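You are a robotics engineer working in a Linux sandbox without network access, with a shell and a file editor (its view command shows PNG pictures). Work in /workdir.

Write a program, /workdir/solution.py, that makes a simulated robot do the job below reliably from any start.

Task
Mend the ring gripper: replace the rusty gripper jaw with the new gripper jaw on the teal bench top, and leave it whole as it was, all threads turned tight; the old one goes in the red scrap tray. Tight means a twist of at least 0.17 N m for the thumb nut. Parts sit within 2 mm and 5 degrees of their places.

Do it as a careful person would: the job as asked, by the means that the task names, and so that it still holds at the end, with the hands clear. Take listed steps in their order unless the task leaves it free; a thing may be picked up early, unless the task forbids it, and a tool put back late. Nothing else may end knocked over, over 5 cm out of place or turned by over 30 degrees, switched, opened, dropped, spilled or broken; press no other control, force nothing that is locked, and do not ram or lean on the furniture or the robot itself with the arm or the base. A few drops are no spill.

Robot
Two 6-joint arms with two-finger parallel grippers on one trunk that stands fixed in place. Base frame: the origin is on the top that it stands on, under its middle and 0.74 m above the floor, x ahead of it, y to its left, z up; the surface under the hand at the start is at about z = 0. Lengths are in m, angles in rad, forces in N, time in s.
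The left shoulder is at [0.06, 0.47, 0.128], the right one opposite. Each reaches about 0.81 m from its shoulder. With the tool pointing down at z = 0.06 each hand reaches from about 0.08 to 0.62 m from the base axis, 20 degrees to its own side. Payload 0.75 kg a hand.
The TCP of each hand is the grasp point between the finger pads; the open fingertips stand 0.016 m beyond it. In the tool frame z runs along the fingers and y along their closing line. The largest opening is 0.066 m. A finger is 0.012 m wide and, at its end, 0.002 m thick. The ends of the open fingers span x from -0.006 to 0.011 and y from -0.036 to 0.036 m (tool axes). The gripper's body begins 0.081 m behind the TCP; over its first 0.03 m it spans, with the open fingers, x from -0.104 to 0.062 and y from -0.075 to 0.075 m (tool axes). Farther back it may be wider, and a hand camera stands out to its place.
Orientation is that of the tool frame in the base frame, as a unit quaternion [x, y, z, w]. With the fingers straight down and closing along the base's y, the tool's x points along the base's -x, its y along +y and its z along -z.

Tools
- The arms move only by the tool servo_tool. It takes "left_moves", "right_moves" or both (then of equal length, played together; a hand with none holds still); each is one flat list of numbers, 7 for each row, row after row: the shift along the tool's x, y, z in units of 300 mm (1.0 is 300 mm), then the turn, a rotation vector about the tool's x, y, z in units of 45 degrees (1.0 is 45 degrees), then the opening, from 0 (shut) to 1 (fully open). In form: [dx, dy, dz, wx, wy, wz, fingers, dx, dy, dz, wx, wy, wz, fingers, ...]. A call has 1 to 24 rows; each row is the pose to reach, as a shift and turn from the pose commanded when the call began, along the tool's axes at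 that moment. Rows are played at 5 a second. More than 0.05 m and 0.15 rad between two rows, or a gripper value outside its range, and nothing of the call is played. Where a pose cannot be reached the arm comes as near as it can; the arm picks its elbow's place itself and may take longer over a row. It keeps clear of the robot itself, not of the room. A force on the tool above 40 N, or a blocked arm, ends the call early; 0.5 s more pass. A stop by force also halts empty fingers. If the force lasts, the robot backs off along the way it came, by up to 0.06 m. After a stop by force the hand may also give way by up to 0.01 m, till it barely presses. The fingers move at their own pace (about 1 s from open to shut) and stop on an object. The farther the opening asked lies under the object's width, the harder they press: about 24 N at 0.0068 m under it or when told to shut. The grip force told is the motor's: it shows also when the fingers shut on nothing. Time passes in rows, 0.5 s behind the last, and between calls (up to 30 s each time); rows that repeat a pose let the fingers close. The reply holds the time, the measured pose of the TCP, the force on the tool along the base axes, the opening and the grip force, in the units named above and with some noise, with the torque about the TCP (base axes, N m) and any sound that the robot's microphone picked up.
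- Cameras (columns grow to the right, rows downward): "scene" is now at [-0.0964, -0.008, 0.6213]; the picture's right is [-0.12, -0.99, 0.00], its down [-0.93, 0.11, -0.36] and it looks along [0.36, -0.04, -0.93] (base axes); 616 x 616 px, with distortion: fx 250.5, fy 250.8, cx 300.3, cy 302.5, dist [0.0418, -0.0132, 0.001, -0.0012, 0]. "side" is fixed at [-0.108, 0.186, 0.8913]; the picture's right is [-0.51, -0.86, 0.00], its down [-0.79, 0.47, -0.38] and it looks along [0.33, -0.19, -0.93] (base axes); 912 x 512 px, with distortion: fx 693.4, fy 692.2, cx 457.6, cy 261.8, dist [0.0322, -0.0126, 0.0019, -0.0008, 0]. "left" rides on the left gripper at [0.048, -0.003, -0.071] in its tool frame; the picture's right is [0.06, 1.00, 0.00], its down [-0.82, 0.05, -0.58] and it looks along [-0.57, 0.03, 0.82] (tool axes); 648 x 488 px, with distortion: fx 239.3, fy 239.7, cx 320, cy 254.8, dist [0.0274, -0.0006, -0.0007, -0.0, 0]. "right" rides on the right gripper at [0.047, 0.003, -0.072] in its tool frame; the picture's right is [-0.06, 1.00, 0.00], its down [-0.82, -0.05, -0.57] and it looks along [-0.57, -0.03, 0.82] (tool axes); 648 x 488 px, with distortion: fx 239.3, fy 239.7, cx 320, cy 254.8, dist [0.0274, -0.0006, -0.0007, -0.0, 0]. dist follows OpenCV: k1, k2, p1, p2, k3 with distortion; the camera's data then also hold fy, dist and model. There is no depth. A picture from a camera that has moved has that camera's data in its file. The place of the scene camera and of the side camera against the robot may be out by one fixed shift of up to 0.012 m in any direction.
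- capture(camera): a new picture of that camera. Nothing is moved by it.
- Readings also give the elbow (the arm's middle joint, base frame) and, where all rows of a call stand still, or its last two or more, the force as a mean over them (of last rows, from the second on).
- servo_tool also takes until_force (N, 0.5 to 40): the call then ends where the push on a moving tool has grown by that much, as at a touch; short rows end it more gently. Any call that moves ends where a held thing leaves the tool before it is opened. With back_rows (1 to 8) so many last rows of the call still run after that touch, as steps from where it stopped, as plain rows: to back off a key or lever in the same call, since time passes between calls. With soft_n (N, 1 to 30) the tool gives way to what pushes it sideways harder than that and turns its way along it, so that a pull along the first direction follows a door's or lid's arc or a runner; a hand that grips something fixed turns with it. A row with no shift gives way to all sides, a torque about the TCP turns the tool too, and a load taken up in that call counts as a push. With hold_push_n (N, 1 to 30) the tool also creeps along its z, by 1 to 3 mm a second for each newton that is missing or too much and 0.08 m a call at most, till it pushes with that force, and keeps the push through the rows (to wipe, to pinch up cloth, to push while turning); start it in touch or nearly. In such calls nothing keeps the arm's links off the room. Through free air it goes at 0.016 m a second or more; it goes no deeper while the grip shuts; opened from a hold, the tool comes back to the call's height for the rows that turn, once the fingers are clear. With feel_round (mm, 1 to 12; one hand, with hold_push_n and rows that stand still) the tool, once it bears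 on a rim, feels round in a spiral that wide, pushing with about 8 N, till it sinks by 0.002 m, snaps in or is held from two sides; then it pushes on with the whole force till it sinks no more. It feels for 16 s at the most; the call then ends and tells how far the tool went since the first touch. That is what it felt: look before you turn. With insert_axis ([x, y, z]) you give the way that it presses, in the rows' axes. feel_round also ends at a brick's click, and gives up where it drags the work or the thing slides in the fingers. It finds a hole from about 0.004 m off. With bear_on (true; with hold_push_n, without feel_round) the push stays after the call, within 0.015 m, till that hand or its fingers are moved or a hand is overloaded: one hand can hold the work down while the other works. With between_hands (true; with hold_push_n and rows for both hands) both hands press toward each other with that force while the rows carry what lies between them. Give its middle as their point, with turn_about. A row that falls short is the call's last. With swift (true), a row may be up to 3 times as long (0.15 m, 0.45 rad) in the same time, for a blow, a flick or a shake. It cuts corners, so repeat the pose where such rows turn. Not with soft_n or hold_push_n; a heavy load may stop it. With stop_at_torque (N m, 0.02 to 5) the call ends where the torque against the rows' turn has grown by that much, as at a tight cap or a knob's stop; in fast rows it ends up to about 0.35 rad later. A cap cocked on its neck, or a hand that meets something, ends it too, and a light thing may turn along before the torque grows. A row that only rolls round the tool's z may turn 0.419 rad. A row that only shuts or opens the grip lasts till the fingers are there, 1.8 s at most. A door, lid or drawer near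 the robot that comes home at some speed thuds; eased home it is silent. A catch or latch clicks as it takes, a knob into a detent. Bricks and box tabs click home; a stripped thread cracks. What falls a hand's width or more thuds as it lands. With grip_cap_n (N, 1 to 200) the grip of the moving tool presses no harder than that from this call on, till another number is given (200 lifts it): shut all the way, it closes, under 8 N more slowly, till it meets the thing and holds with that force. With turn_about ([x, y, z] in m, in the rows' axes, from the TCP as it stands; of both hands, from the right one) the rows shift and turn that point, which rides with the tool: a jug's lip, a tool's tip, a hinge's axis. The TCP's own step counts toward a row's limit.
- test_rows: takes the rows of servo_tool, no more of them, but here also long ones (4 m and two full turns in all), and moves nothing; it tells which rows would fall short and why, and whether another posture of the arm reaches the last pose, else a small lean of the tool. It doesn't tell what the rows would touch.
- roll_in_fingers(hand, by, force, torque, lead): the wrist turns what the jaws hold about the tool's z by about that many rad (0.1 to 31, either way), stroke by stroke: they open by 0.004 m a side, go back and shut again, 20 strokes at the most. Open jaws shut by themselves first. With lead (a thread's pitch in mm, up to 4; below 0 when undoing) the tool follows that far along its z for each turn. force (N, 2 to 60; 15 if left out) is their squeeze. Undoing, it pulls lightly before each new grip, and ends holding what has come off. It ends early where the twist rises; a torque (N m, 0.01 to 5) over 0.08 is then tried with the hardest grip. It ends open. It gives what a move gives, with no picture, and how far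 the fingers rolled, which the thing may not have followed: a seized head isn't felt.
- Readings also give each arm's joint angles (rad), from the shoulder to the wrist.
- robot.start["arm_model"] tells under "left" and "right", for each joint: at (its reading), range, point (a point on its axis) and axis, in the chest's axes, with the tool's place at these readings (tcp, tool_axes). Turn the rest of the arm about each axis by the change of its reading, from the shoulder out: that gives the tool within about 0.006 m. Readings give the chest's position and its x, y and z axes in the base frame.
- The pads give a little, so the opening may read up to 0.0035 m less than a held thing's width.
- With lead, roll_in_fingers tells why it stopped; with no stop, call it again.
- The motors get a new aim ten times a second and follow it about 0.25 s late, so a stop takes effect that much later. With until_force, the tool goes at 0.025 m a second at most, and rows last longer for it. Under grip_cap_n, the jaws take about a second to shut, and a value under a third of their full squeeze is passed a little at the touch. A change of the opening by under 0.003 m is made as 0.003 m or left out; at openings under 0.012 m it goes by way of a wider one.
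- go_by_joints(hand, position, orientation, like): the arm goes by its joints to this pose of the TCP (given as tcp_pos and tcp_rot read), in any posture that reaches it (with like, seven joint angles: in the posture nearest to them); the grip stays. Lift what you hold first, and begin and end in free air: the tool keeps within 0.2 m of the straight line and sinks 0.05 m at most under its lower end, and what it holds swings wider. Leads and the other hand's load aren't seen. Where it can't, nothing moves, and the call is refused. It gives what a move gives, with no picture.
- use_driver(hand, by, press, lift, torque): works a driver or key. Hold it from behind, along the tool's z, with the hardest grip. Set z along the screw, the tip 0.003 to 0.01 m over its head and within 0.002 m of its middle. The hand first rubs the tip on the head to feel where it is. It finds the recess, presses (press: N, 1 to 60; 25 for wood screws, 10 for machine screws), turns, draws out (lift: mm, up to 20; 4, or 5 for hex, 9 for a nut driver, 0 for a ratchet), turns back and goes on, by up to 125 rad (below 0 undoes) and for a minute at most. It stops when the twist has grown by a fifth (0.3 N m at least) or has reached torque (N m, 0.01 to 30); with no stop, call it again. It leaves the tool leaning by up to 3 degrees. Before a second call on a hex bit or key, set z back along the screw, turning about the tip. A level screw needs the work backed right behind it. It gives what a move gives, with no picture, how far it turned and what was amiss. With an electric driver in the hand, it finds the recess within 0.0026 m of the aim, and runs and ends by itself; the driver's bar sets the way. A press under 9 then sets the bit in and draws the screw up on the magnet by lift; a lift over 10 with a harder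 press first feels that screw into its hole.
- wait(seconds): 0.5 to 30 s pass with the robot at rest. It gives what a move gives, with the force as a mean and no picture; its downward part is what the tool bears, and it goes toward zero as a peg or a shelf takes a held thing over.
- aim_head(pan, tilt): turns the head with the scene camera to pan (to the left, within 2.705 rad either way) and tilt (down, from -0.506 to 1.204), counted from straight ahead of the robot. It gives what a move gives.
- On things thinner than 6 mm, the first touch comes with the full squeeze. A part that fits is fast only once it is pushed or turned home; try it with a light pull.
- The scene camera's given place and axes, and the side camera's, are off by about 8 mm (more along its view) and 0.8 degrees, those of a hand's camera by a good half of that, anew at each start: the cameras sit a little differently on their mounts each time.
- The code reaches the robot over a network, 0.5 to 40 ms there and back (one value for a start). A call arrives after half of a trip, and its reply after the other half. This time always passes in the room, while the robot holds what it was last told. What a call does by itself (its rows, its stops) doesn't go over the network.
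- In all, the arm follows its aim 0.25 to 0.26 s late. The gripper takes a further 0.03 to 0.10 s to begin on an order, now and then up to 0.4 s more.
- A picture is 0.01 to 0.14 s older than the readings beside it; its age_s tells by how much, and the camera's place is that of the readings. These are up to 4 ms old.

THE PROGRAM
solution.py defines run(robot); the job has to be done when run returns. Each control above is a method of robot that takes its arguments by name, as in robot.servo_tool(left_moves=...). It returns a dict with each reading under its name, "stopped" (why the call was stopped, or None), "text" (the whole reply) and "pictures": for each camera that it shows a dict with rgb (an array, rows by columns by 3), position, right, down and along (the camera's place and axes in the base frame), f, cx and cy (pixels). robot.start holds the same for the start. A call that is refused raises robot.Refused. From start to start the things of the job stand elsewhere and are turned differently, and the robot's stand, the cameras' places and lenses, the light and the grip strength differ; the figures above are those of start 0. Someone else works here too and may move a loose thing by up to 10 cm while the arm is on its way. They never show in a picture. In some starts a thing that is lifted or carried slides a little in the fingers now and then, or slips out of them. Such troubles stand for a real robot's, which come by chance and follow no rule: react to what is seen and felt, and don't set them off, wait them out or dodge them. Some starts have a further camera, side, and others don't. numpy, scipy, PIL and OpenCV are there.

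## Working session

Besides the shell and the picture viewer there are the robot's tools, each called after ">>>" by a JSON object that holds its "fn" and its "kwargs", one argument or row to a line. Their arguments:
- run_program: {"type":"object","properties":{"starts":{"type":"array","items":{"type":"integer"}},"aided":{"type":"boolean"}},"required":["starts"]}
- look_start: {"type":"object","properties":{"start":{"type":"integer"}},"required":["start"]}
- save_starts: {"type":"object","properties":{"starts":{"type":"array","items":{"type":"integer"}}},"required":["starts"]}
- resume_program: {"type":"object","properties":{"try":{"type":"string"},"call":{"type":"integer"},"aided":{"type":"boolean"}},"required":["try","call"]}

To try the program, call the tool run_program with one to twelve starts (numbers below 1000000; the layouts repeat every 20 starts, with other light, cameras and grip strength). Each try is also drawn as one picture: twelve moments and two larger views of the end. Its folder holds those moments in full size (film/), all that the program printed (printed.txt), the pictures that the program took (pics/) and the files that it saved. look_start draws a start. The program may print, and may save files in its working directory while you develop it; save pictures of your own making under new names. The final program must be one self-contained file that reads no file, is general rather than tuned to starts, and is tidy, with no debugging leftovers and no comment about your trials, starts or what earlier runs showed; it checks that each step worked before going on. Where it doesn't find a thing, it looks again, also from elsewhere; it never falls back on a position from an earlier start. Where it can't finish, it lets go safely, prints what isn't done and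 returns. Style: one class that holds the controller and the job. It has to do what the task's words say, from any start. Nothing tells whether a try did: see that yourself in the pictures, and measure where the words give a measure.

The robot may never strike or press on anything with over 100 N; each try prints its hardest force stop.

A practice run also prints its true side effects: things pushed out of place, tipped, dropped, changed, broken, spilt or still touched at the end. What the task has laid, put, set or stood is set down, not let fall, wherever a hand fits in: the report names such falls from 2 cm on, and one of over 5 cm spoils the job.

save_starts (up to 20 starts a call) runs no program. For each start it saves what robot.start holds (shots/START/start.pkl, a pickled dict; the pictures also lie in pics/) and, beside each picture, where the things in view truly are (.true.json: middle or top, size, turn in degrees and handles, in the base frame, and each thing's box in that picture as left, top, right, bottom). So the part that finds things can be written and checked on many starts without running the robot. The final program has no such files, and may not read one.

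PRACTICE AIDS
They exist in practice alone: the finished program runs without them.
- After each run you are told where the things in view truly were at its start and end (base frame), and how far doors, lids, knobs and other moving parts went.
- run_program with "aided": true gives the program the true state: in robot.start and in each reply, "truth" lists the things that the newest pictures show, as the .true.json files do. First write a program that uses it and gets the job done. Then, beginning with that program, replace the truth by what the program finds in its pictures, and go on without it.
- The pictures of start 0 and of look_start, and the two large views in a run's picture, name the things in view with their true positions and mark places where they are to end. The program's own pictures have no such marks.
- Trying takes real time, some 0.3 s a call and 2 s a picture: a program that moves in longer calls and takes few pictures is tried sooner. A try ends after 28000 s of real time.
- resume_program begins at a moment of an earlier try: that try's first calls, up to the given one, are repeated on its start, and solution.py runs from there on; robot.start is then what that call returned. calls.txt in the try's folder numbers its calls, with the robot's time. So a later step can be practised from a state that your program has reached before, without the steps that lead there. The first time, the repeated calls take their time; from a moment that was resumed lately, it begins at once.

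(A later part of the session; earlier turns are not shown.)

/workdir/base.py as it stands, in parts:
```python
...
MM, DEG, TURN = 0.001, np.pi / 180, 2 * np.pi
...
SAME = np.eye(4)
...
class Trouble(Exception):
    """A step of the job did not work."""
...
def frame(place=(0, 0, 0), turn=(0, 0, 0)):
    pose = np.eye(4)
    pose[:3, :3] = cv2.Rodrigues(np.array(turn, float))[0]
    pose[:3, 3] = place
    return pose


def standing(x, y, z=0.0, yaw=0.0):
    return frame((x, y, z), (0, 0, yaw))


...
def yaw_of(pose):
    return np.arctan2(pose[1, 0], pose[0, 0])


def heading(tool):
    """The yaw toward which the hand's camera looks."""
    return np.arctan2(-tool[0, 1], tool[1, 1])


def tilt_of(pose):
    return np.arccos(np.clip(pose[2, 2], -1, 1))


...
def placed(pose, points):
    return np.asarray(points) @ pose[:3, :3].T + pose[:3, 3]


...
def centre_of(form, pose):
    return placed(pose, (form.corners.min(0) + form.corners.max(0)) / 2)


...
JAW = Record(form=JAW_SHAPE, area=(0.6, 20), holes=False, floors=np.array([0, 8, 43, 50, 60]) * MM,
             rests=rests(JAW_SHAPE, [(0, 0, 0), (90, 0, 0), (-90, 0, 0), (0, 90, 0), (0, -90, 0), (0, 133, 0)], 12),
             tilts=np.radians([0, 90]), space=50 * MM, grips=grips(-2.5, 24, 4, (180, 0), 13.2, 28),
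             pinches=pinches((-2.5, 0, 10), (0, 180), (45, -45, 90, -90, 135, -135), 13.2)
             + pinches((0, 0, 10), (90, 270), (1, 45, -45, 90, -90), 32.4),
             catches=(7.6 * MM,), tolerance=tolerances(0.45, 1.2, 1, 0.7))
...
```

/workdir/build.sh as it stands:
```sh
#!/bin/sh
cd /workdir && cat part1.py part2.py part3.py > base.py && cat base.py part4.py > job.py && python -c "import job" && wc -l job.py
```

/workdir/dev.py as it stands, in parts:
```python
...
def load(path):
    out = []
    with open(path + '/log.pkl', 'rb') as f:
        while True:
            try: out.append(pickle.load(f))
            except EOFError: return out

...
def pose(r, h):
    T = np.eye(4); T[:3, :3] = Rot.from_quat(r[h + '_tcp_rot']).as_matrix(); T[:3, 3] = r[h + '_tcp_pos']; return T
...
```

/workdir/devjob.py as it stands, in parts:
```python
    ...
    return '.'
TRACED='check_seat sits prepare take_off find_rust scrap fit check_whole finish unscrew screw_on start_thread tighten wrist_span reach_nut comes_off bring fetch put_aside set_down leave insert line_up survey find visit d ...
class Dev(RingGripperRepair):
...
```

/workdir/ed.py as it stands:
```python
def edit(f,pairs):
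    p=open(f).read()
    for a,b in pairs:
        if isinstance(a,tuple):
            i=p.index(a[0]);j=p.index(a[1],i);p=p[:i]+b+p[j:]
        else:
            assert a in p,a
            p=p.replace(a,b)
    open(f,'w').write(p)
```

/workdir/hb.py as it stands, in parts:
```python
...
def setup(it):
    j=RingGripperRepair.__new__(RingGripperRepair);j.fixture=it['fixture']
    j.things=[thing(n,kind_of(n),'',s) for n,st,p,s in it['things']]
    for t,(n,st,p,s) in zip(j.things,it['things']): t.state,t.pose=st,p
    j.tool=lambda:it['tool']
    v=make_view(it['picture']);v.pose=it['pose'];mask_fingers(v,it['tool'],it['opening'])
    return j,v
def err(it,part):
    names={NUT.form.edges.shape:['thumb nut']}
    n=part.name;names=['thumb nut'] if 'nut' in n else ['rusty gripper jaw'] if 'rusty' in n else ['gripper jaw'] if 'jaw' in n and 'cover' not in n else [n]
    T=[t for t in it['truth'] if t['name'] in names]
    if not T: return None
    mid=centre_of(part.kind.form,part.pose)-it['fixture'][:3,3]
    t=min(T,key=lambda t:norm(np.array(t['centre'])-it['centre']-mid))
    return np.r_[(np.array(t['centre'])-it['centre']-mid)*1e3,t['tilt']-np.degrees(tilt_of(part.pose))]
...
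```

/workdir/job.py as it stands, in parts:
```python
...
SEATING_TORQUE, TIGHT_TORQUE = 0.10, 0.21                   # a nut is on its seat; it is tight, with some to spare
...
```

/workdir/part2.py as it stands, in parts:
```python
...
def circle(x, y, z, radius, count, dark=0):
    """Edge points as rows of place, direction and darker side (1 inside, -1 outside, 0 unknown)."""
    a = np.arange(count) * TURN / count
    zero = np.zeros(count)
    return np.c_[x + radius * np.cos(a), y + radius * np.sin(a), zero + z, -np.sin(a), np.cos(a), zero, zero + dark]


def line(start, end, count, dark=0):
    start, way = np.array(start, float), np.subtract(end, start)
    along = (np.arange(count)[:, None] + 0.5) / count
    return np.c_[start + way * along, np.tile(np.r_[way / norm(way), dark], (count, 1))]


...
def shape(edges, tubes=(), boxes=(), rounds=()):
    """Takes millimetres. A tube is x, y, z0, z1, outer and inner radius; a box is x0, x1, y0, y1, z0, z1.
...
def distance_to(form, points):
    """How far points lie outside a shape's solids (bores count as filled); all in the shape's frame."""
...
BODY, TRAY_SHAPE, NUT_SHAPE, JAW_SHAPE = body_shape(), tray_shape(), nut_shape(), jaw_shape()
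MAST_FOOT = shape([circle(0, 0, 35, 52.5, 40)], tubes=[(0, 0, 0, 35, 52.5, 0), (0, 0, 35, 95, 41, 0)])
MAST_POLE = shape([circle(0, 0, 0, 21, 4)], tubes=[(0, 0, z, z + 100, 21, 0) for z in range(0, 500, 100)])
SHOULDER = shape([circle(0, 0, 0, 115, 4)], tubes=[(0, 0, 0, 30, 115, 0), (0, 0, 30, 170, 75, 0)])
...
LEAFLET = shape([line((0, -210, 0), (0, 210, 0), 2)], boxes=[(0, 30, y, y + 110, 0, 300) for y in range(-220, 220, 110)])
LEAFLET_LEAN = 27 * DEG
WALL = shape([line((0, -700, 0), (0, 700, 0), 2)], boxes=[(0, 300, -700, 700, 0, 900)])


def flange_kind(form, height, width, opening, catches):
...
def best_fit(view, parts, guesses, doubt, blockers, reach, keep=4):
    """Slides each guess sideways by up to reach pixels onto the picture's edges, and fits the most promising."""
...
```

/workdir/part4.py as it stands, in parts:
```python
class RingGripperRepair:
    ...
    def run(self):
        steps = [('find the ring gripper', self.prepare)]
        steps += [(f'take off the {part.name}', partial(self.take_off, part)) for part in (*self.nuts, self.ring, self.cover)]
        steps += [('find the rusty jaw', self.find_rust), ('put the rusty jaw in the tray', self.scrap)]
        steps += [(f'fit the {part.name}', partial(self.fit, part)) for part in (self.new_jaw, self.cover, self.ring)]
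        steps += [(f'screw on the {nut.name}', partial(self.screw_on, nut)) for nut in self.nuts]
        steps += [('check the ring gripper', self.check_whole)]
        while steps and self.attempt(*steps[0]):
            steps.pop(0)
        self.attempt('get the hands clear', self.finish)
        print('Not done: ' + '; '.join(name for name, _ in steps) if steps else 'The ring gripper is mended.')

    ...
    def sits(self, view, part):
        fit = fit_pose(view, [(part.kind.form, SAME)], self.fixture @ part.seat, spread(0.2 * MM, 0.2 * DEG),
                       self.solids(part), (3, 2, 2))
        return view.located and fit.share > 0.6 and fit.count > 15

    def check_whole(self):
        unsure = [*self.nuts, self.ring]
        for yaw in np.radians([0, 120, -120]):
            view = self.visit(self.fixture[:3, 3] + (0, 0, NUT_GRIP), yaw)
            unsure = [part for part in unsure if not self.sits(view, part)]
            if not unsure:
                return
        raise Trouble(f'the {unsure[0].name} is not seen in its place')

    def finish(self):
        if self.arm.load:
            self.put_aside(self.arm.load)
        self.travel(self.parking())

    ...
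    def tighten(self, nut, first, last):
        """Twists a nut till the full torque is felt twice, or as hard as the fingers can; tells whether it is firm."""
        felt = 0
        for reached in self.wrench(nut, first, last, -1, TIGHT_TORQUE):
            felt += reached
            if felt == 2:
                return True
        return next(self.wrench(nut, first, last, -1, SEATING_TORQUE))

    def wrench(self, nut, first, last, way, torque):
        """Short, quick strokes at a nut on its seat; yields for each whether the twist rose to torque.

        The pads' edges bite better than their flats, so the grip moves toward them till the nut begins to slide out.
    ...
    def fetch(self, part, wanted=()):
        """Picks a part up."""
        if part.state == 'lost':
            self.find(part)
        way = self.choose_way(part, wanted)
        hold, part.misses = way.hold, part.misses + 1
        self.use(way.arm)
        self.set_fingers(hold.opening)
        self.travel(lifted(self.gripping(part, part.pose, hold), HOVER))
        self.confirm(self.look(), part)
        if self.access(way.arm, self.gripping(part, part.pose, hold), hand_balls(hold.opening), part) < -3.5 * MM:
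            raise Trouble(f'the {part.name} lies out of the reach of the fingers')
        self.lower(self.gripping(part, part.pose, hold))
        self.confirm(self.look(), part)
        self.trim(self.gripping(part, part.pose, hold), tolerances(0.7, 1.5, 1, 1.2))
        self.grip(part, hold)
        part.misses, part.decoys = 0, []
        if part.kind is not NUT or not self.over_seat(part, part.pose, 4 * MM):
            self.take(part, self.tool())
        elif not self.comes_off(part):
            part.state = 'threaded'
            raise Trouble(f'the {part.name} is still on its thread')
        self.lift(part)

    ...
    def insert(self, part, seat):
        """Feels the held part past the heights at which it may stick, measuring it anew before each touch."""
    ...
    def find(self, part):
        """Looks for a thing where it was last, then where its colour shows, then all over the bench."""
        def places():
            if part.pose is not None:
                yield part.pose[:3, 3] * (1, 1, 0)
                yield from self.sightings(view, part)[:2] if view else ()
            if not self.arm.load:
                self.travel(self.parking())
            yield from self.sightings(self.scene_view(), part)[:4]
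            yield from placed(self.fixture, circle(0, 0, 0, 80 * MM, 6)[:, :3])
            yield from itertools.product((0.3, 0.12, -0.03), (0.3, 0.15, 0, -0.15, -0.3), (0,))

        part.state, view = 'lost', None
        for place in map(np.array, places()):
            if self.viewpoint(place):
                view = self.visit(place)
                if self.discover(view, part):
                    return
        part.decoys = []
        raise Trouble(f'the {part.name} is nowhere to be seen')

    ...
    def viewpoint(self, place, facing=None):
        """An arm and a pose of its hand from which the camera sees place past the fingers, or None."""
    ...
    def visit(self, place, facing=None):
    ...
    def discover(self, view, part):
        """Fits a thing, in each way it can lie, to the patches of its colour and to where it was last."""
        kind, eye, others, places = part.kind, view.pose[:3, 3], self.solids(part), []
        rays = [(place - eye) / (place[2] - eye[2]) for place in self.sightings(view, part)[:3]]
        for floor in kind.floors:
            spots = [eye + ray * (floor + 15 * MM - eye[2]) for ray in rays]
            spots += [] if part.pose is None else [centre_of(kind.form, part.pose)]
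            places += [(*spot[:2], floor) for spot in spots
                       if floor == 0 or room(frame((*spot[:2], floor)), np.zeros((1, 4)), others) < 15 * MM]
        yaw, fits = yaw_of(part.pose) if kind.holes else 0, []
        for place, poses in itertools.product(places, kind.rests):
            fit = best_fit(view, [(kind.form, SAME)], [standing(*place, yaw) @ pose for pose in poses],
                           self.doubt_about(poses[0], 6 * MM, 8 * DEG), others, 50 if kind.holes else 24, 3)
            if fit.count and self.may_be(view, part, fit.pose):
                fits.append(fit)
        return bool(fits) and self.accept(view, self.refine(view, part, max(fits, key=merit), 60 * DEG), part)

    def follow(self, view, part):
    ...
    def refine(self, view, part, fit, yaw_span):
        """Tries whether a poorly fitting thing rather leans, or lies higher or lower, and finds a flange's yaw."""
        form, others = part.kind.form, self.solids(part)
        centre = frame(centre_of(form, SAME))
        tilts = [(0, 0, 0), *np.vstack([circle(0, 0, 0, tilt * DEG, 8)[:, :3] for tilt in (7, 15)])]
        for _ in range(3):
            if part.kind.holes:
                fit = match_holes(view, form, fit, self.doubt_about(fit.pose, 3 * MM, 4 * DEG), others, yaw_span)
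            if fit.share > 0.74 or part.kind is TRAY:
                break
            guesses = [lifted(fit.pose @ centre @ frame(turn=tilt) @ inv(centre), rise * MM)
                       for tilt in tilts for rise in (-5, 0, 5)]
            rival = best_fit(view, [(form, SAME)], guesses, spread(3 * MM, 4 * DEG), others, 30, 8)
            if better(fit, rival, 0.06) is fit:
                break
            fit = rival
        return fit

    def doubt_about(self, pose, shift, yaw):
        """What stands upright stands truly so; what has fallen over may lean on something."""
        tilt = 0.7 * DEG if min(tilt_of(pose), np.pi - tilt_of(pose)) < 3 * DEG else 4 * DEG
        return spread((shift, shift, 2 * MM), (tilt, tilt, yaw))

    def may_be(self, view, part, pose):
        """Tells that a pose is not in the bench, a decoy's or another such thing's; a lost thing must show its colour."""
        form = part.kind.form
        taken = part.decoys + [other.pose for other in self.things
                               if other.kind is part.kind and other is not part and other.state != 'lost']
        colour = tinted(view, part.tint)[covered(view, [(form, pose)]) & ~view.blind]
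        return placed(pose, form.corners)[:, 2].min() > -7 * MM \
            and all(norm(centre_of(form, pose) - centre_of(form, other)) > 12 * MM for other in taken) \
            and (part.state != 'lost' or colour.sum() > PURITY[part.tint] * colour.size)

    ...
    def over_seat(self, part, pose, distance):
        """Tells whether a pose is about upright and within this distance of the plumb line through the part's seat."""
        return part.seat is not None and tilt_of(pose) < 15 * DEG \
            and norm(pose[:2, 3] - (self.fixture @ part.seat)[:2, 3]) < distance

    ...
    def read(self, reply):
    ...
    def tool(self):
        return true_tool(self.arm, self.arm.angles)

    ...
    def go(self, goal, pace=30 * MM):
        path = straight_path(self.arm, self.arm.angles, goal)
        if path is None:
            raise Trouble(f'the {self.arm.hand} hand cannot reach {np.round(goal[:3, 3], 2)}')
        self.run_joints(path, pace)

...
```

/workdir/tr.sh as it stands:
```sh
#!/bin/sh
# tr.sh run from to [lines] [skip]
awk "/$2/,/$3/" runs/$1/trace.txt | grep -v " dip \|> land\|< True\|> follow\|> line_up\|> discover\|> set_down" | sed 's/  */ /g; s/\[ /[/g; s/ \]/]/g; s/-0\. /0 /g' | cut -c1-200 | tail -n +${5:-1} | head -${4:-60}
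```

```bash
cd /workdir && ls /tmp/db | cut -d_ -f1 | sort | uniq -c; cat > t110.py <<'EOF'
from hb import *
from dev import load
import sys
def tint(n): return 'brass' if 'nut' in n else 'orange' if 'ring' in n else 'red' if 'tray' in n else 'rust' if 'rusty' in n else 'steel'
def world(it):
    j,v=setup(it);F=it['furniture']
    j.furniture=list(zip([MAST_FOOT,MAST_POLE,SHOULDER,SHOULDER]+[WALL]*(len(F)>5)+[LEAFLET],F))
    for t in j.things: t.tint=tint(t.name)
    return j,v
import os
if not os.path.exists('/tmp/i110.pkl'):
    L=load('runs/029_start110');centre=[np.r_[t['centre'][:2],0] for t in L[0][2]['truth'] if t['name']=='guard ring'][0];I=[]
    for kind,a,b,c in L:
        if kind=='capture': last=b
        elif kind=='mark' and a=='look' and b['n']>=52: I.append(dict(b,picture=last['pictures'][b['hand']],truth=last.get('truth'),centre=centre))
    pickle.dump(I,open('/tmp/i110.pkl','wb'))
I=pickle.load(open('/tmp/i110.pkl','rb'))
last=[t[2] for t in I[0]['things'] if t[0]=='new jaw'][0]
for it in I[:int(sys.argv[1])]:
    j,v=world(it);part=[t for t in j.things if t.name=='new jaw'][0];part.state='lost';part.pose=last
    seen=[];acc=j.accept
    def accept(*a): seen.append([x for x in a if hasattr(x,'share')][0]);return acc(*a)
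    j.accept=accept;t=time.time();ok=j.discover(v,part)
    print(it['n'],ok,err(it,part) if ok else None,[f'{f.share:.2f}/{f.count}' for f in seen],'yaw',round(np.degrees(yaw_of(part.pose))),round(time.time()-t,1))
EOF
python t110.py 8
python - <<'EOF'
import sys; sys.path.insert(0,'/workdir')
from ed import edit
edit('/workdir/part4.py',[
("""        yaw, fits = yaw_of(part.pose) if kind.holes else 0, []
        for place, poses in itertools.product(places, kind.rests):
            fit = best_fit(view, [(kind.form, SAME)], [standing(*place, yaw) @ pose for pose in poses],
                           self.doubt_about(poses[0], 6 * MM, 8 * DEG), others, 50 if kind.holes else 24, 3)
""","""        yaw, fits = yaw_of(part.pose) if kind.holes else 0, []
        ways = [[standing(*place, yaw) @ pose for pose in poses] for place, poses in itertools.product(places, kind.rests)]
        if part.seat is not None and part.pose is not None:
            ways += [[self.fixture @ part.seat @ frame((0, 0, rise * MM), turn) for rise in (2, 8)] for turn in ASKEW]
        for poses in ways:
            fit = best_fit(view, [(kind.form, SAME)], poses, self.doubt_about(poses[0], 6 * MM, 8 * DEG), others,
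                           50 if kind.holes else 24, 3)
"""),
("""        \"\"\"Fits a thing, in each way it can lie, to the patches of its colour and to where it was last.\"\"\"""",
 """        \"\"\"Fits a thing, in each way it can lie, to the patches of its colour, to where it was last and to its seat.\"\"\""""),
("""        \"\"\"Tells that a pose is not in the bench, a decoy's or another such thing's; a lost thing must show its colour.\"\"\"
        form = part.kind.form
""","""        \"\"\"Tells that a pose is not within a solid, a decoy's or a like thing's; a lost thing must show its colour.\"\"\"
        form = part.kind.form
        corners = placed(pose, form.corners)
"""),
("""        return placed(pose, form.corners)[:, 2].min() > -7 * MM \\
""","""        return corners[:, 2].min() > -7 * MM and distance_to(BODY, placed(inv(self.fixture), corners)).min() > -11 * MM \\
"""),
])
edit('/workdir/part2.py',[("LEAFLET_LEAN = 27 * DEG\n","LEAFLET_LEAN = 27 * DEG\n"),
("WALL = shape([line((0, -700, 0), (0, 700, 0), 2)], boxes=[(0, 300, -700, 700, 0, 900)])\n",
 "WALL = shape([line((0, -700, 0), (0, 700, 0), 2)], boxes=[(0, 300, -700, 700, 0, 900)])\nASKEW = np.vstack([circle(0, 0, 0, tilt * DEG, 8)[:, :3] for tilt in (7, 15)])      # ways to lean, as rotation vectors\n")])
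edit('/workdir/part4.py',[("""        tilts = [(0, 0, 0), *np.vstack([circle(0, 0, 0, tilt * DEG, 8)[:, :3] for tilt in (7, 15)])]
""",""),("for tilt in tilts for rise in (-5, 0, 5)]","for tilt in [(0, 0, 0), *ASKEW] for rise in (-5, 0, 5)]")])
EOF
./build.sh; python t110.py 17
```

```text
     77 024
     83 025
52 True [   5.6   -2.4    7.9 -134.8] ['0.72/85'] yaw -83 4.1
53 True [  -2.3    1.3   20.1 -116.9] ['0.64/81'] yaw 90 3.9
54 True [   1.6  -11.5   -1.6 -120.1] ['0.60/94'] yaw 74 3.9
55 True [ -0.1 -18.7   1.2  13.4] ['0.75/100'] yaw 87 3.5
56 True [ -2.7 -15.6   4.1 -77.6] ['0.63/81'] yaw 166 3.9
57 True [ -0.1 -13.   12.4 -69.7] ['0.88/60'] yaw -94 3.5
58 True [   4.4  -11.1   22.1 -120.4] ['0.62/67'] yaw 75 3.9
59 True [-0.4 -1.2 -6.4  4.7] ['0.80/135'] yaw -92 3.8
1687 job.py
52 True [-0.3 -0.2 -0.8  0.2] ['0.79/99'] yaw -89 4.2
53 True [-0.3  0.6  2.8 -1.2] ['0.86/118'] yaw -89 4.2
54 True [-0.1  0.6 -0.3  7.3] ['0.74/110'] yaw -87 4.2
55 True [0.7 1.3 3.7 8. ] ['0.79/106'] yaw -90 4.2
56 True [1.4 1.6 6.6 5.6] ['0.77/103'] yaw -89 4.2
57 True [-0.1 -1.7 -5.3 10.5] ['0.81/132'] yaw -92 4.3
58 True [ 0.7  0.7  1.4 -0.5] ['0.82/131'] yaw -89 4.4
59 True [-0.9 -0.7 -1.   0.3] ['0.77/124'] yaw -89 4.0
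60 True [-0.1  0.3  0.2  0.6] ['0.70/97'] yaw -90 7.8
61 True [-0.3 -0.4  0.3  0.3] ['0.84/109'] yaw -89 4.4
62 True [-0.1 -0.4  0.2 -0.2] ['0.77/108'] yaw -88 5.2
63 True [-0.8  0.1 -0.6  0.2] ['0.81/116'] yaw -89 4.1
64 True [-0.6 -1.1 -0.5  6.7] ['0.73/110'] yaw -88 4.4
65 True [ 0.1  1.3  2.6 -2.9] ['0.74/99'] yaw -90 7.9
66 True [-1.8  1.1  1.2 -5.1] ['0.83/94'] yaw -84 3.8
67 True [-0.6 -0.3  0.2  0.3] ['0.86/121'] yaw -89 5.0
68 True [-0.7 -0.5  0.3  0.8] ['0.76/105'] yaw -90 4.1
```

```bash
cd /workdir && python - <<'EOF'
import sys; sys.path.insert(0,'/workdir')
from ed import edit
edit('/workdir/part4.py',[
("        if part.seat is not None and part.pose is not None:\n","        if part.pose is not None and self.over_seat(part, frame(part.pose[:3, 3]), 40 * MM):\n"),
("""        \"\"\"Picks a part up.\"\"\"
        if part.state == 'lost':
""","""        \"\"\"Picks a part up; after a few misses it is measured afresh.\"\"\"
        if part.state == 'lost' or part.state == 'loose' and part.misses % 3 == 2:
"""),
("""            if self.viewpoint(place):
                view = self.visit(place)
""","""            if self.viewpoint(place):
                view = self.visit(place, part.misses * 70 * DEG if part.misses else None)
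"""),
])
EOF
./build.sh; cat runs/029_start110/cks.txt | tail -3; cat runs/029_start103/cks.txt | tail -4; cat > solution.py <<'EOF'
import sys; sys.path.insert(0,'/workdir')
from devjob import go
def run(robot): go(robot,resume=('029_start110',624),begin='fit the new jaw',stop_at='fit the jaw cover')
EOF
```

```text
1687 job.py
346 put the rusty jaw in the tray
386 fit the new jaw
624 get the hands clear
474 fit the jaw cover
533 fit the guard ring
646 screw on the thumb nut 1
717 get the hands clear
```

>>> {"fn": "resume_program", "kwargs": {
  "try": "029_start110",
  "call": 624,
  "aided": true
}}

```text
start 110: the program ran to its end; ended at 1012 s after 113 calls; force stops 1, the hardest at 40 N; side effects: none; picture: runs/037_start110/film.png
truly, at the start (base frame, m): gripper jaw middle [0.293, -0.01, 0.024], turned -94.0 degrees; gripper jaw middle [0.222, 0.043, 0.066], turned 30.0 degrees; gripper jaw middle [0.178, 0.043, 0.066], turned 150.0 degrees; jaw cover middle [0.2, 0.03, 0.072], turned -90.0 degrees; guard ring middle [0.2, 0.03, 0.075], turned -90.0 degrees; thumb nut middle [0.239, 0.008, 0.086], turned -90.0 degrees; thumb nut middle [0.2, 0.075, 0.086], turned -90.0 degrees; thumb nut middle [0.161, 0.008, 0.086], turned -90.0 degrees; rusty gripper jaw middle [0.2, 0.005, 0.066], turned -90.0 degrees; red scrap tray top [0.183, -0.199, 0.004], turned -64.0 degrees; leaflet middle [0.437, 0.066, 0.133], turned -90.0 degrees; scrap tray middle [0.183, -0.199, 0.015], turned -64.0 degrees
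truly, at the end (base frame, m): gripper jaw middle [0.2, 0.004, 0.066], turned -90.0 degrees; gripper jaw middle [0.201, 0.07, 0.057], turned 75.0 degrees; gripper jaw middle [0.178, 0.042, 0.066], turned 150.0 degrees; jaw cover middle [0.261, 0.258, 0.012], turned -45.0 degrees; guard ring middle [0.04, 0.16, 0.01], turned -90.0 degrees; thumb nut middle [0.261, 0.158, 0.017], turned 21.0 degrees; thumb nut middle [0.199, 0.159, 0.017], turned 60.0 degrees; thumb nut middle [0.139, 0.158, 0.017], turned 10.0 degrees; rusty gripper jaw middle [0.188, -0.235, 0.011], turned 8.0 degrees; red scrap tray top [0.183, -0.199, 0.004], turned -64.0 degrees; leaflet middle [0.437, 0.066, 0.133], turned -90.0 degrees; scrap tray middle [0.183, -0.199, 0.015], turned -64.0 degrees
Trying to fit the new jaw: the new jaw is not where it was
Trying to fit the new jaw: something is in the way
```

```bash
cd /workdir && ./tr.sh 037_start110 "==" "XXX" 110; grep -n "stopped" runs/029_start110/trace.txt | head
```

```text
 624 877.7 == fit the new jaw
 624 877.7 > fit new jaw
 624 877.7 > bring new jaw .
 624 877.7 > fetch new jaw .
 625 879.1 > travel [201.2 11.5 96.8]
 629 882.1 look#69 loc=True 0.63/282 corr [0.3 -0.2 -2.2 0.2 0. -0.1]
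 629 882.1 accept new jaw False 0.87/66 [0.1 -0.5 3.6 1.3 5.1 -0.1] at [0.8 -28.4 65. -123.5 122.8 15.8] 
 629 882.1 accept new jaw True 0.73/103 [0.2 3.8 -16.5 2.3 -175.8 -34.1] at [0.9 -24.1 45. 10. 9.4 -89.2] true-est [-0.7 -0.8 0.6] yaw -90.0 tilt 14/12
 629 882.1 TROUBLE Trouble('the new jaw is not where it was')
 629 882.1 > fit new jaw
 629 882.1 > bring new jaw .
 629 882.1 > fetch new jaw .
 630 886.6 > travel [200.6 9.1 115.]
 635 895.0 look#70 loc=True 0.58/260 corr [-0.7 -0.4 2.3 0. -0.1 0.]
 635 895.0 accept new jaw True 0.69/97 [-0.8 -0.7 -1.4 4.2 1. -1.2] at [0.1 -24.8 43.6 12.7 13.3 -90.2] true-est [-0.2 1.6 2.4] yaw -90.0 tilt 14/17
 645 904.4 TROUBLE Trouble('something is in the way')
 645 904.4 > fit new jaw
 645 904.4 > bring new jaw .
 645 904.4 > fetch new jaw .
 645 904.4 > find new jaw
 645 904.4 > visit [200. 6.6 0.] 20.77
 645 904.4 > travel [218.1 -1.8 120.5]
 649 911.6 look#71 loc=True 0.69/332 corr [0.3 0.5 -1.5 -0.1 0.2 0.1]
 649 911.6 accept new jaw True 0.82/109 [-0.4 1.2 0.9 -2.6 -0.3 2.6] at [-0.3 -23.6 44.5 10.5 11.2 -87.8] true-est [0.1 -0.7 1.2] yaw -90.0 tilt 14/14
 650 916.6 > travel [199.6 9.1 114.5]
 654 923.2 look#72 loc=True 0.56/261 corr [-0.1 -0.3 1.2 0.1 -0.1 -0.1]
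 654 923.2 accept new jaw True 0.76/102 [0.3 0.1 0.1 2.4 1. -1.5] at [0 -23.5 44.5 11.9 13.8 -89.2] true-est [-0.5 0.3 1.4] yaw -90.0 tilt 14/16
 660 928.4 look#73 loc=True 0.55/208 corr [-0.2 0.6 -1. 0.1 0.1 0.5]
 660 928.4 accept new jaw True 0.79/105 [0.2 -0.8 0.8 -1.4 -0.1 0.3] at [0.2 -24.3 45.3 10.7 12.6 -89.] true-est [-0.7 0.5 0.5] yaw -90.0 tilt 14/15
 664 931.9 grip rank 45 lean 30 left [1.2 0.2 1.9 0.4 0.5 -0.7]
 667 936.2 look#74 loc=False 0.54/265 corr [0. 0. 0. 0. 0. -0.]
 load 0.77/81x5 held [11.9 -0.1 18.8] tilt [-40.8 1.4] to seat [-0.9 1. 25.2 15.1 2.1 0.9] true-est [-0.2 0.7 0.7] yaw -90.0 tilt 14/15
 667 936.2 > put_aside new jaw .
 667 936.2 > travel [339.5 345. 71.7]
 671 942.4 look#75 loc=False 0.00/0 corr [0. 0. 0. 0 0. -0.]
 load 0.83/91x5 held [12.1 0.1 18.6] tilt [-40.8 0.3] true-est [2.5 0.7 0.3] yaw -90.0 tilt 1/0
 681 951.1 > leave new jaw
 685 954.5 look#76 loc=False 0.00/0 corr [0. 0. 0. 0. 0 0.]
 685 954.5 accept new jaw True 0.90/152 [-0.4 0.4 1.3 -0.9 0.7 0.3] at [141.8 304.5 1.3 -1.6 -0.6 -88.] true-est [2.9 -0.1 -1.3] yaw -88.0 tilt 0/2
 685 954.5 > fetch new jaw .
 686 955.9 > travel [341.7 343. 75.1]
 691 965.1 look#77 loc=False 0.00/0 corr [0. 0. 0. 0 0 0.]
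 691 965.1 accept new jaw True 0.84/119 [-1.3 0. -2. 1.5 0. 0.2] at [140.5 304.6 -0.7 -0.4 0.5 -87.8] true-est [4.3 0.5 0.7] yaw -88.0 tilt 0/1
 697 970.1 look#78 loc=False 0.00/0 corr [0. 0. 0. 0 0 -0.]
 697 970.1 accept new jaw True 0.84/158 [0.6 0.5 -0.2 0.4 0.1 0.3] at [141. 305.1 -0.9 -0.2 0.8 -87.5] true-est [3.7 0.1 0.9] yaw -88.0 tilt 0/1
 701 973.2 grip rank 0 lean 1 left [0.4 0.1 2.2 0.1 0.8 2.]
 704 976.7 look#79 loc=False 0.00/0 corr [0. 0. 0. 0 0 -0.]
 load 0.68/98x5 held [6.2 -0.2 22.] tilt [-1.3 0.2] true-est [3.8 0.1 1.] yaw -88.0 tilt 0/1
 704 976.7 > insert new jaw [200.1 5.9 42.]
 704 976.7 > travel [199.9 11.6 104.1]
 708 982.5 look#80 loc=True 0.78/186 corr [0 -0.3 1.3 -0.1 -0.3 -0.3]
 load 0.76/107x5 held [5.6 0. 22.7] tilt [-0.7 0.2] to seat [1.1 -1.2 40.9 0.4 -0.9 -0.3] true-est [0.2 -0.2 -1.9] yaw -90.0 tilt 1/1
 712 986.0 look#81 loc=True 0.69/174 corr [0.2 -0.1 -1.7 -0.1 0.3 -0.1]
 load 0.87/123x5 held [5.7 0. 22.2] tilt [0 0.2] to seat [1.8 -0.3 8.1 0.5 0. 0.1] true-est [0.1 0.1 -0.1] yaw -90.0 tilt 0/1
 717 989.1 look#82 loc=True 0.71/190 corr [-0.2 0.2 -0.9 0.1 -0.1 -0.]
 load 0.81/112x5 held [5.7 0 22.3] tilt [-0.1 0.2] to seat [0.1 -0.9 10. -0.1 0. 0.3] true-est [-0.3 0.4 1.] yaw -90.0 tilt 1/0
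 719 989.9 look#83 loc=True 0.66/175 corr [0.1 0 0.5 -0.1 0 0.]
 load 0.83/115x5 held [5.8 -0.2 22.2] tilt [-0.2 0.4] to seat [0.5 -0.3 11. -0.2 -0.3 0.] true-est [-0.5 0.8 0.] yaw -90.0 tilt 1/0
 722 992.2 < False 
 723 992.2 look#84 loc=True 0.67/178 corr [-0.1 -0.3 0.2 0.1 0 -0.]
 load 0.85/112x5 held [5.9 -0.1 22.2] tilt [-0.2 0.1] to seat [0.1 0.1 5. 0.5 0.2 0.4] true-est [-0.3 0.6 -0.] yaw -90.0 tilt 0/1
 728 995.7 look#85 loc=True 0.65/174 corr [0.2 0.1 -0.1 0 -0.1 -0.]
 load 0.87/110x5 held [5.8 -0.2 22.4] tilt [-0.3 0.2] to seat [0.3 -0.3 0.6 -0.2 -0.2 0.3] true-est [-0.4 0.7 0.4] yaw -90.0 tilt 1/0
 728 995.7 > leave new jaw
 732 999.4 look#86 loc=True 0.62/303 corr [0.3 0.1 -0.1 -0.1 0. 0.1]
 732 999.4 > check_seat . new jaw
 732 999.4 > sits . new jaw
 732 999.4 > visit [200.1 5.9 42.] 3.138
 732 999.4 > travel [220.1 5.8 121.2]
 737 1012.4 look#87 loc=True 0.63/327 corr [-0.2 0.3 0.7 -0.1 0 -0.]
 737 1012.4 > sits . new jaw
 737 1012.4 == True 113 calls 89 s
471: 602  847.5    !! stopped in row 4 (left hand): the force on the tool passed its limit at 40 N (the readings are from after the stop); the commanded pose is now the measured one
472: 602  847.5    TROUBLE Trouble('stopped in row 4 (left hand): the force on the tool passed its limit at 40 N (the readings are from after the stop); the commanded pose is now the measured one')
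```

View /workdir/runs/037_start110/film.png

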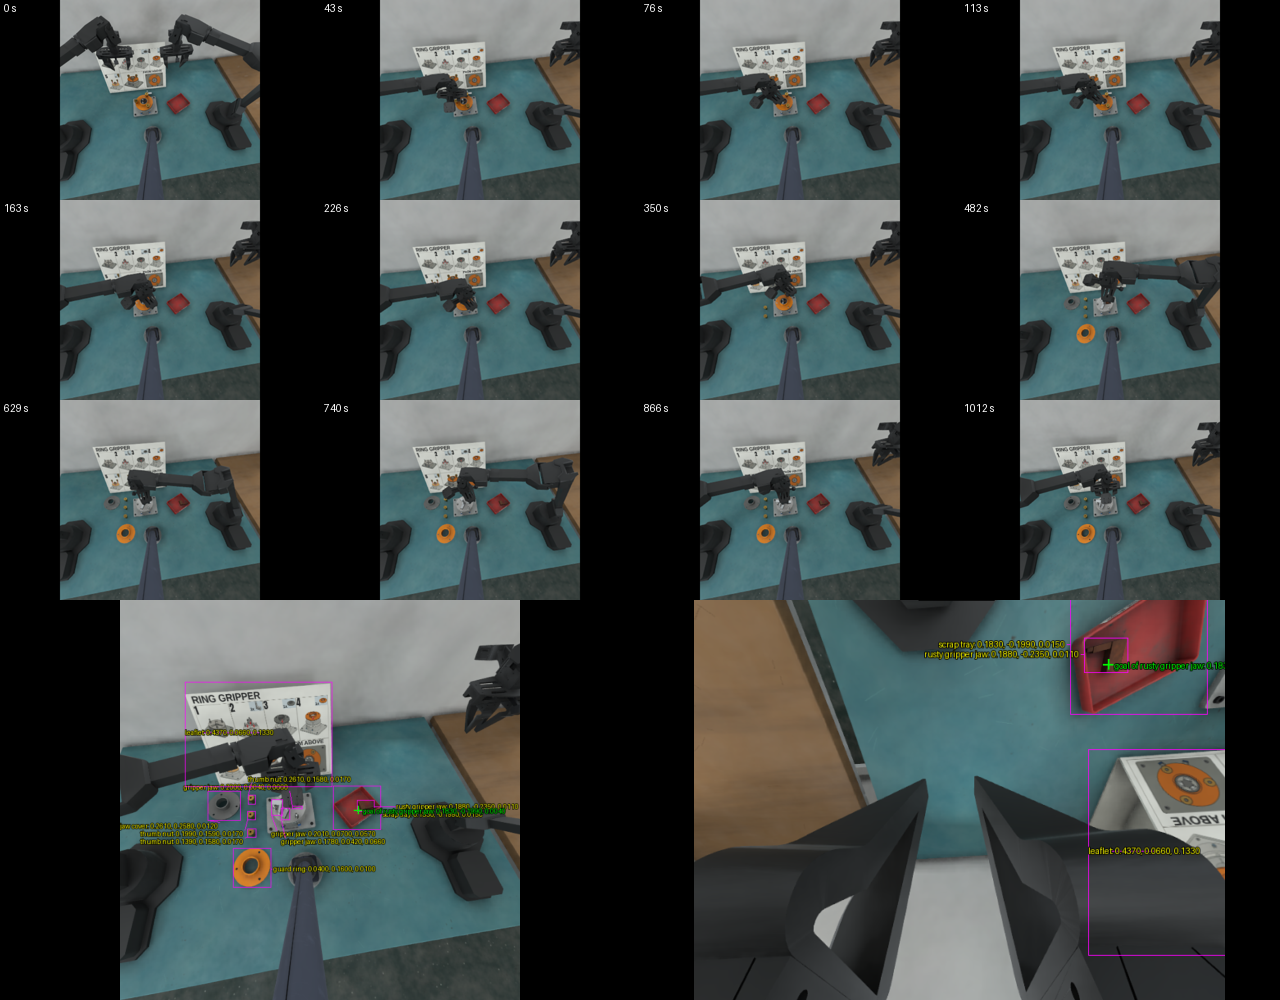

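```bash
cd /workdir && python - <<'EOF'
import sys; sys.path.insert(0,'/workdir')
from ed import edit
edit('/workdir/part4.py',[
("""        steps += [(f'fit the {part.name}', partial(self.fit, part)) for part in (self.new_jaw, self.cover, self.ring)]
""","""        steps += [('fit the new jaw', partial(self.fit, self.new_jaw)), ('check the jaws', self.check_jaws)]
        steps += [(f'fit the {part.name}', partial(self.fit, part)) for part in (self.cover, self.ring)]
"""),
(("    def check_whole(self):","    def finish(self):"),'''    def out_of_place(self, parts):
        """Those of the parts that are not seen in their seats from any side."""
        for yaw in heading(self.tool()) + np.radians([0, 120, -120]):
            if parts:
                view = self.visit(self.fixture[:3, 3] + (0, 0, parts[0].seat[2, 3] + 20 * MM), yaw)
                parts = [part for part in parts if not self.sits(view, part)]
        return parts

    def check_jaws(self):
        """Puts back any jaw that was knocked out of its slot while another one was handled."""
        jaws = [jaw for jaw in (*self.jaws, self.new_jaw) if jaw is not self.rusty_jaw]
        for jaw in jaws:
            if jaw.state != 'home':
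                self.fit(jaw)
        for jaw in self.out_of_place(jaws)[:1]:
            jaw.state = 'lost'
            raise Trouble('a jaw is not in its slot')

    def check_whole(self):
        for part in self.out_of_place([*self.nuts, self.ring])[:1]:
            raise Trouble(f'the {part.name} is not seen in its place')

'''),
("""        for floor in kind.floors:
            spots = [eye + ray * (floor + 15 * MM - eye[2]) for ray in rays]
            spots += [] if part.pose is None else [centre_of(kind.form, part.pose)]
""","""        last = [] if part.pose is None else [centre_of(kind.form, part.pose)]
        by_seat = bool(last) and self.over_seat(part, frame(last[0]), 40 * MM)
        if by_seat and kind is JAW and part.tint == 'steel':
            last += list(last[0] + circle(0, 0, 0, 28 * MM, 6)[:, :3])
        for floor in kind.floors:
            spots = [eye + ray * (floor + 15 * MM - eye[2]) for ray in rays] + last
"""),
("        if part.pose is not None and self.over_seat(part, frame(part.pose[:3, 3]), 40 * MM):\n","        if by_seat:\n"),
])
edit('/workdir/devjob.py',[("TRACED='check_seat","TRACED='check_jaws out_of_place check_seat")])
EOF
./build.sh; cat > t110b.py <<'EOF'
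exec(open('t110.py').read().split('import os')[0])
L=load('runs/037_start110');centre=np.array([.2,.03,0]);I=[]
for kind,a,b,c in L:
    if kind=='capture': last=b
    elif kind=='mark' and a=='look' and b['n'] in (69,70,71,72,73,86,87): I.append(dict(b,picture=last['pictures'][b['hand']],truth=last.get('truth'),centre=centre))
for it in I:
    j,v=world(it);v.located=True;J=[t for t in j.things if t.name=='jaw']
    print(it['n'],[j.sits(v,t) for t in J],end=' ')
    part=J[0];part.state='lost'
    seen=[];acc=j.accept
    def accept(*a): seen.append([x for x in a if hasattr(x,'share')][0]);return acc(*a)
    j.accept=accept;t=time.time();ok=j.discover(v,part)
    print(ok,err(it,part) if ok else None,[f'{f.share:.2f}/{f.count}' for f in seen],'tilt',round(np.degrees(tilt_of(part.pose))),round(time.time()-t,1))
EOF
python t110b.py; python t110.py 6
```

```text
1704 job.py
69 [np.False_, True] True [-28.7   6.9   0.9  -0.7] ['0.96/55'] tilt 91 13.0
70 [np.False_, True] True [-12.1   8.3   7.   -0. ] ['0.89/39'] tilt 90 13.9
71 [np.False_, True] True [   2.4    0.7   12.2 -135.8] ['0.83/67'] tilt 136 15.5
72 [np.False_, True] True [  1.8  -0.1  -0.9 -42.9] ['1.00/25'] tilt 133 15.2
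73 [np.False_, True] True [ -9.    3.4   6.  -42. ] ['0.78/47'] tilt 132 16.3
86 [np.False_, True] True [-28.7   9.   -1.5  -1.2] ['0.78/83'] tilt 91 17.5
87 [np.False_, True] True [ 0.6 -0.9  1.2 -2.3] ['0.93/96'] tilt 92 20.1
52 True [-0.3 -0.2 -0.8  0.2] ['0.79/99'] yaw -89 21.5
53 True [-0.3  0.6  2.8 -1.2] ['0.86/118'] yaw -89 19.1
54 True [-0.1  0.6 -0.3  7.3] ['0.74/110'] yaw -87 18.1
55 True [0.7 1.3 3.7 8. ] ['0.79/106'] yaw -90 17.4
56 True [1.4 1.6 6.6 5.6] ['0.77/103'] yaw -89 18.9
57 True [-0.1 -1.7 -5.3 10.5] ['0.81/132'] yaw -92 17.1
```

```bash
cd /workdir && python - <<'EOF'
import sys; sys.path.insert(0,'/workdir')
from ed import edit
edit('/workdir/part4.py',[
("""            if felt == 2:
                return True
        return next(self.wrench(nut, first, last, -1, SEATING_TORQUE))
""","""            if felt == 2:
                return True
        firm = next(self.wrench(nut, first, last, -1, SEATING_TORQUE))
        if firm and not felt:
            print(f'The fingers slip on the {nut.name} below {TIGHT_TORQUE} N m; it is as tight as they can turn it.')
        return firm
""")])
EOF
./build.sh; awk 'length>120{n++} END{print n" lines over 120"}' job.py; awk 'length>125{print FILENAME":"FNR": "length}' part1.py part2.py part3.py part4.py; python - <<'EOF'
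import re,ast
src=open('/workdir/job.py').read()
t=ast.parse(src)
names=set()
for n in ast.walk(t):
    if isinstance(n,ast.FunctionDef): names.add(n.name)
for n in t.body:
    if isinstance(n,ast.Assign):
        for x in ast.walk(n):
            if isinstance(x,ast.Name) and isinstance(x.ctx,ast.Store): names.add(x.id)
for k in sorted(names):
    c=len(re.findall(r'\b'+k+r'\b',src))
    if c<2: print('unused',k)
for n in ast.walk(t):
    if isinstance(n,ast.FunctionDef):
        used={x.id for x in ast.walk(n) if isinstance(x,ast.Name)}
        for a in n.args.args:
            if a.arg not in used and a.arg!='self': print('arg',n.name,a.arg)
        st={x.id for x in ast.walk(n) if isinstance(x,ast.Name) and isinstance(x.ctx,ast.Store)}
        ld={x.id for x in ast.walk(n) if isinstance(x,ast.Name) and isinstance(x.ctx,ast.Load)}
        for a in st-ld-{'_'}: print('var',n.name,a)
EOF
cat > solution.py <<'EOF'
import sys; sys.path.insert(0,'/workdir')
from devjob import go
def run(robot): go(robot)
EOF
```

```text
1707 job.py
21 lines over 120
part2.py:147: 126
part2.py:199: 128
part4.py:16: 126
part4.py:24: 126
part4.py:239: 128
part4.py:699: 137
part4.py:734: 129
unused __init__
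arg lift part
```

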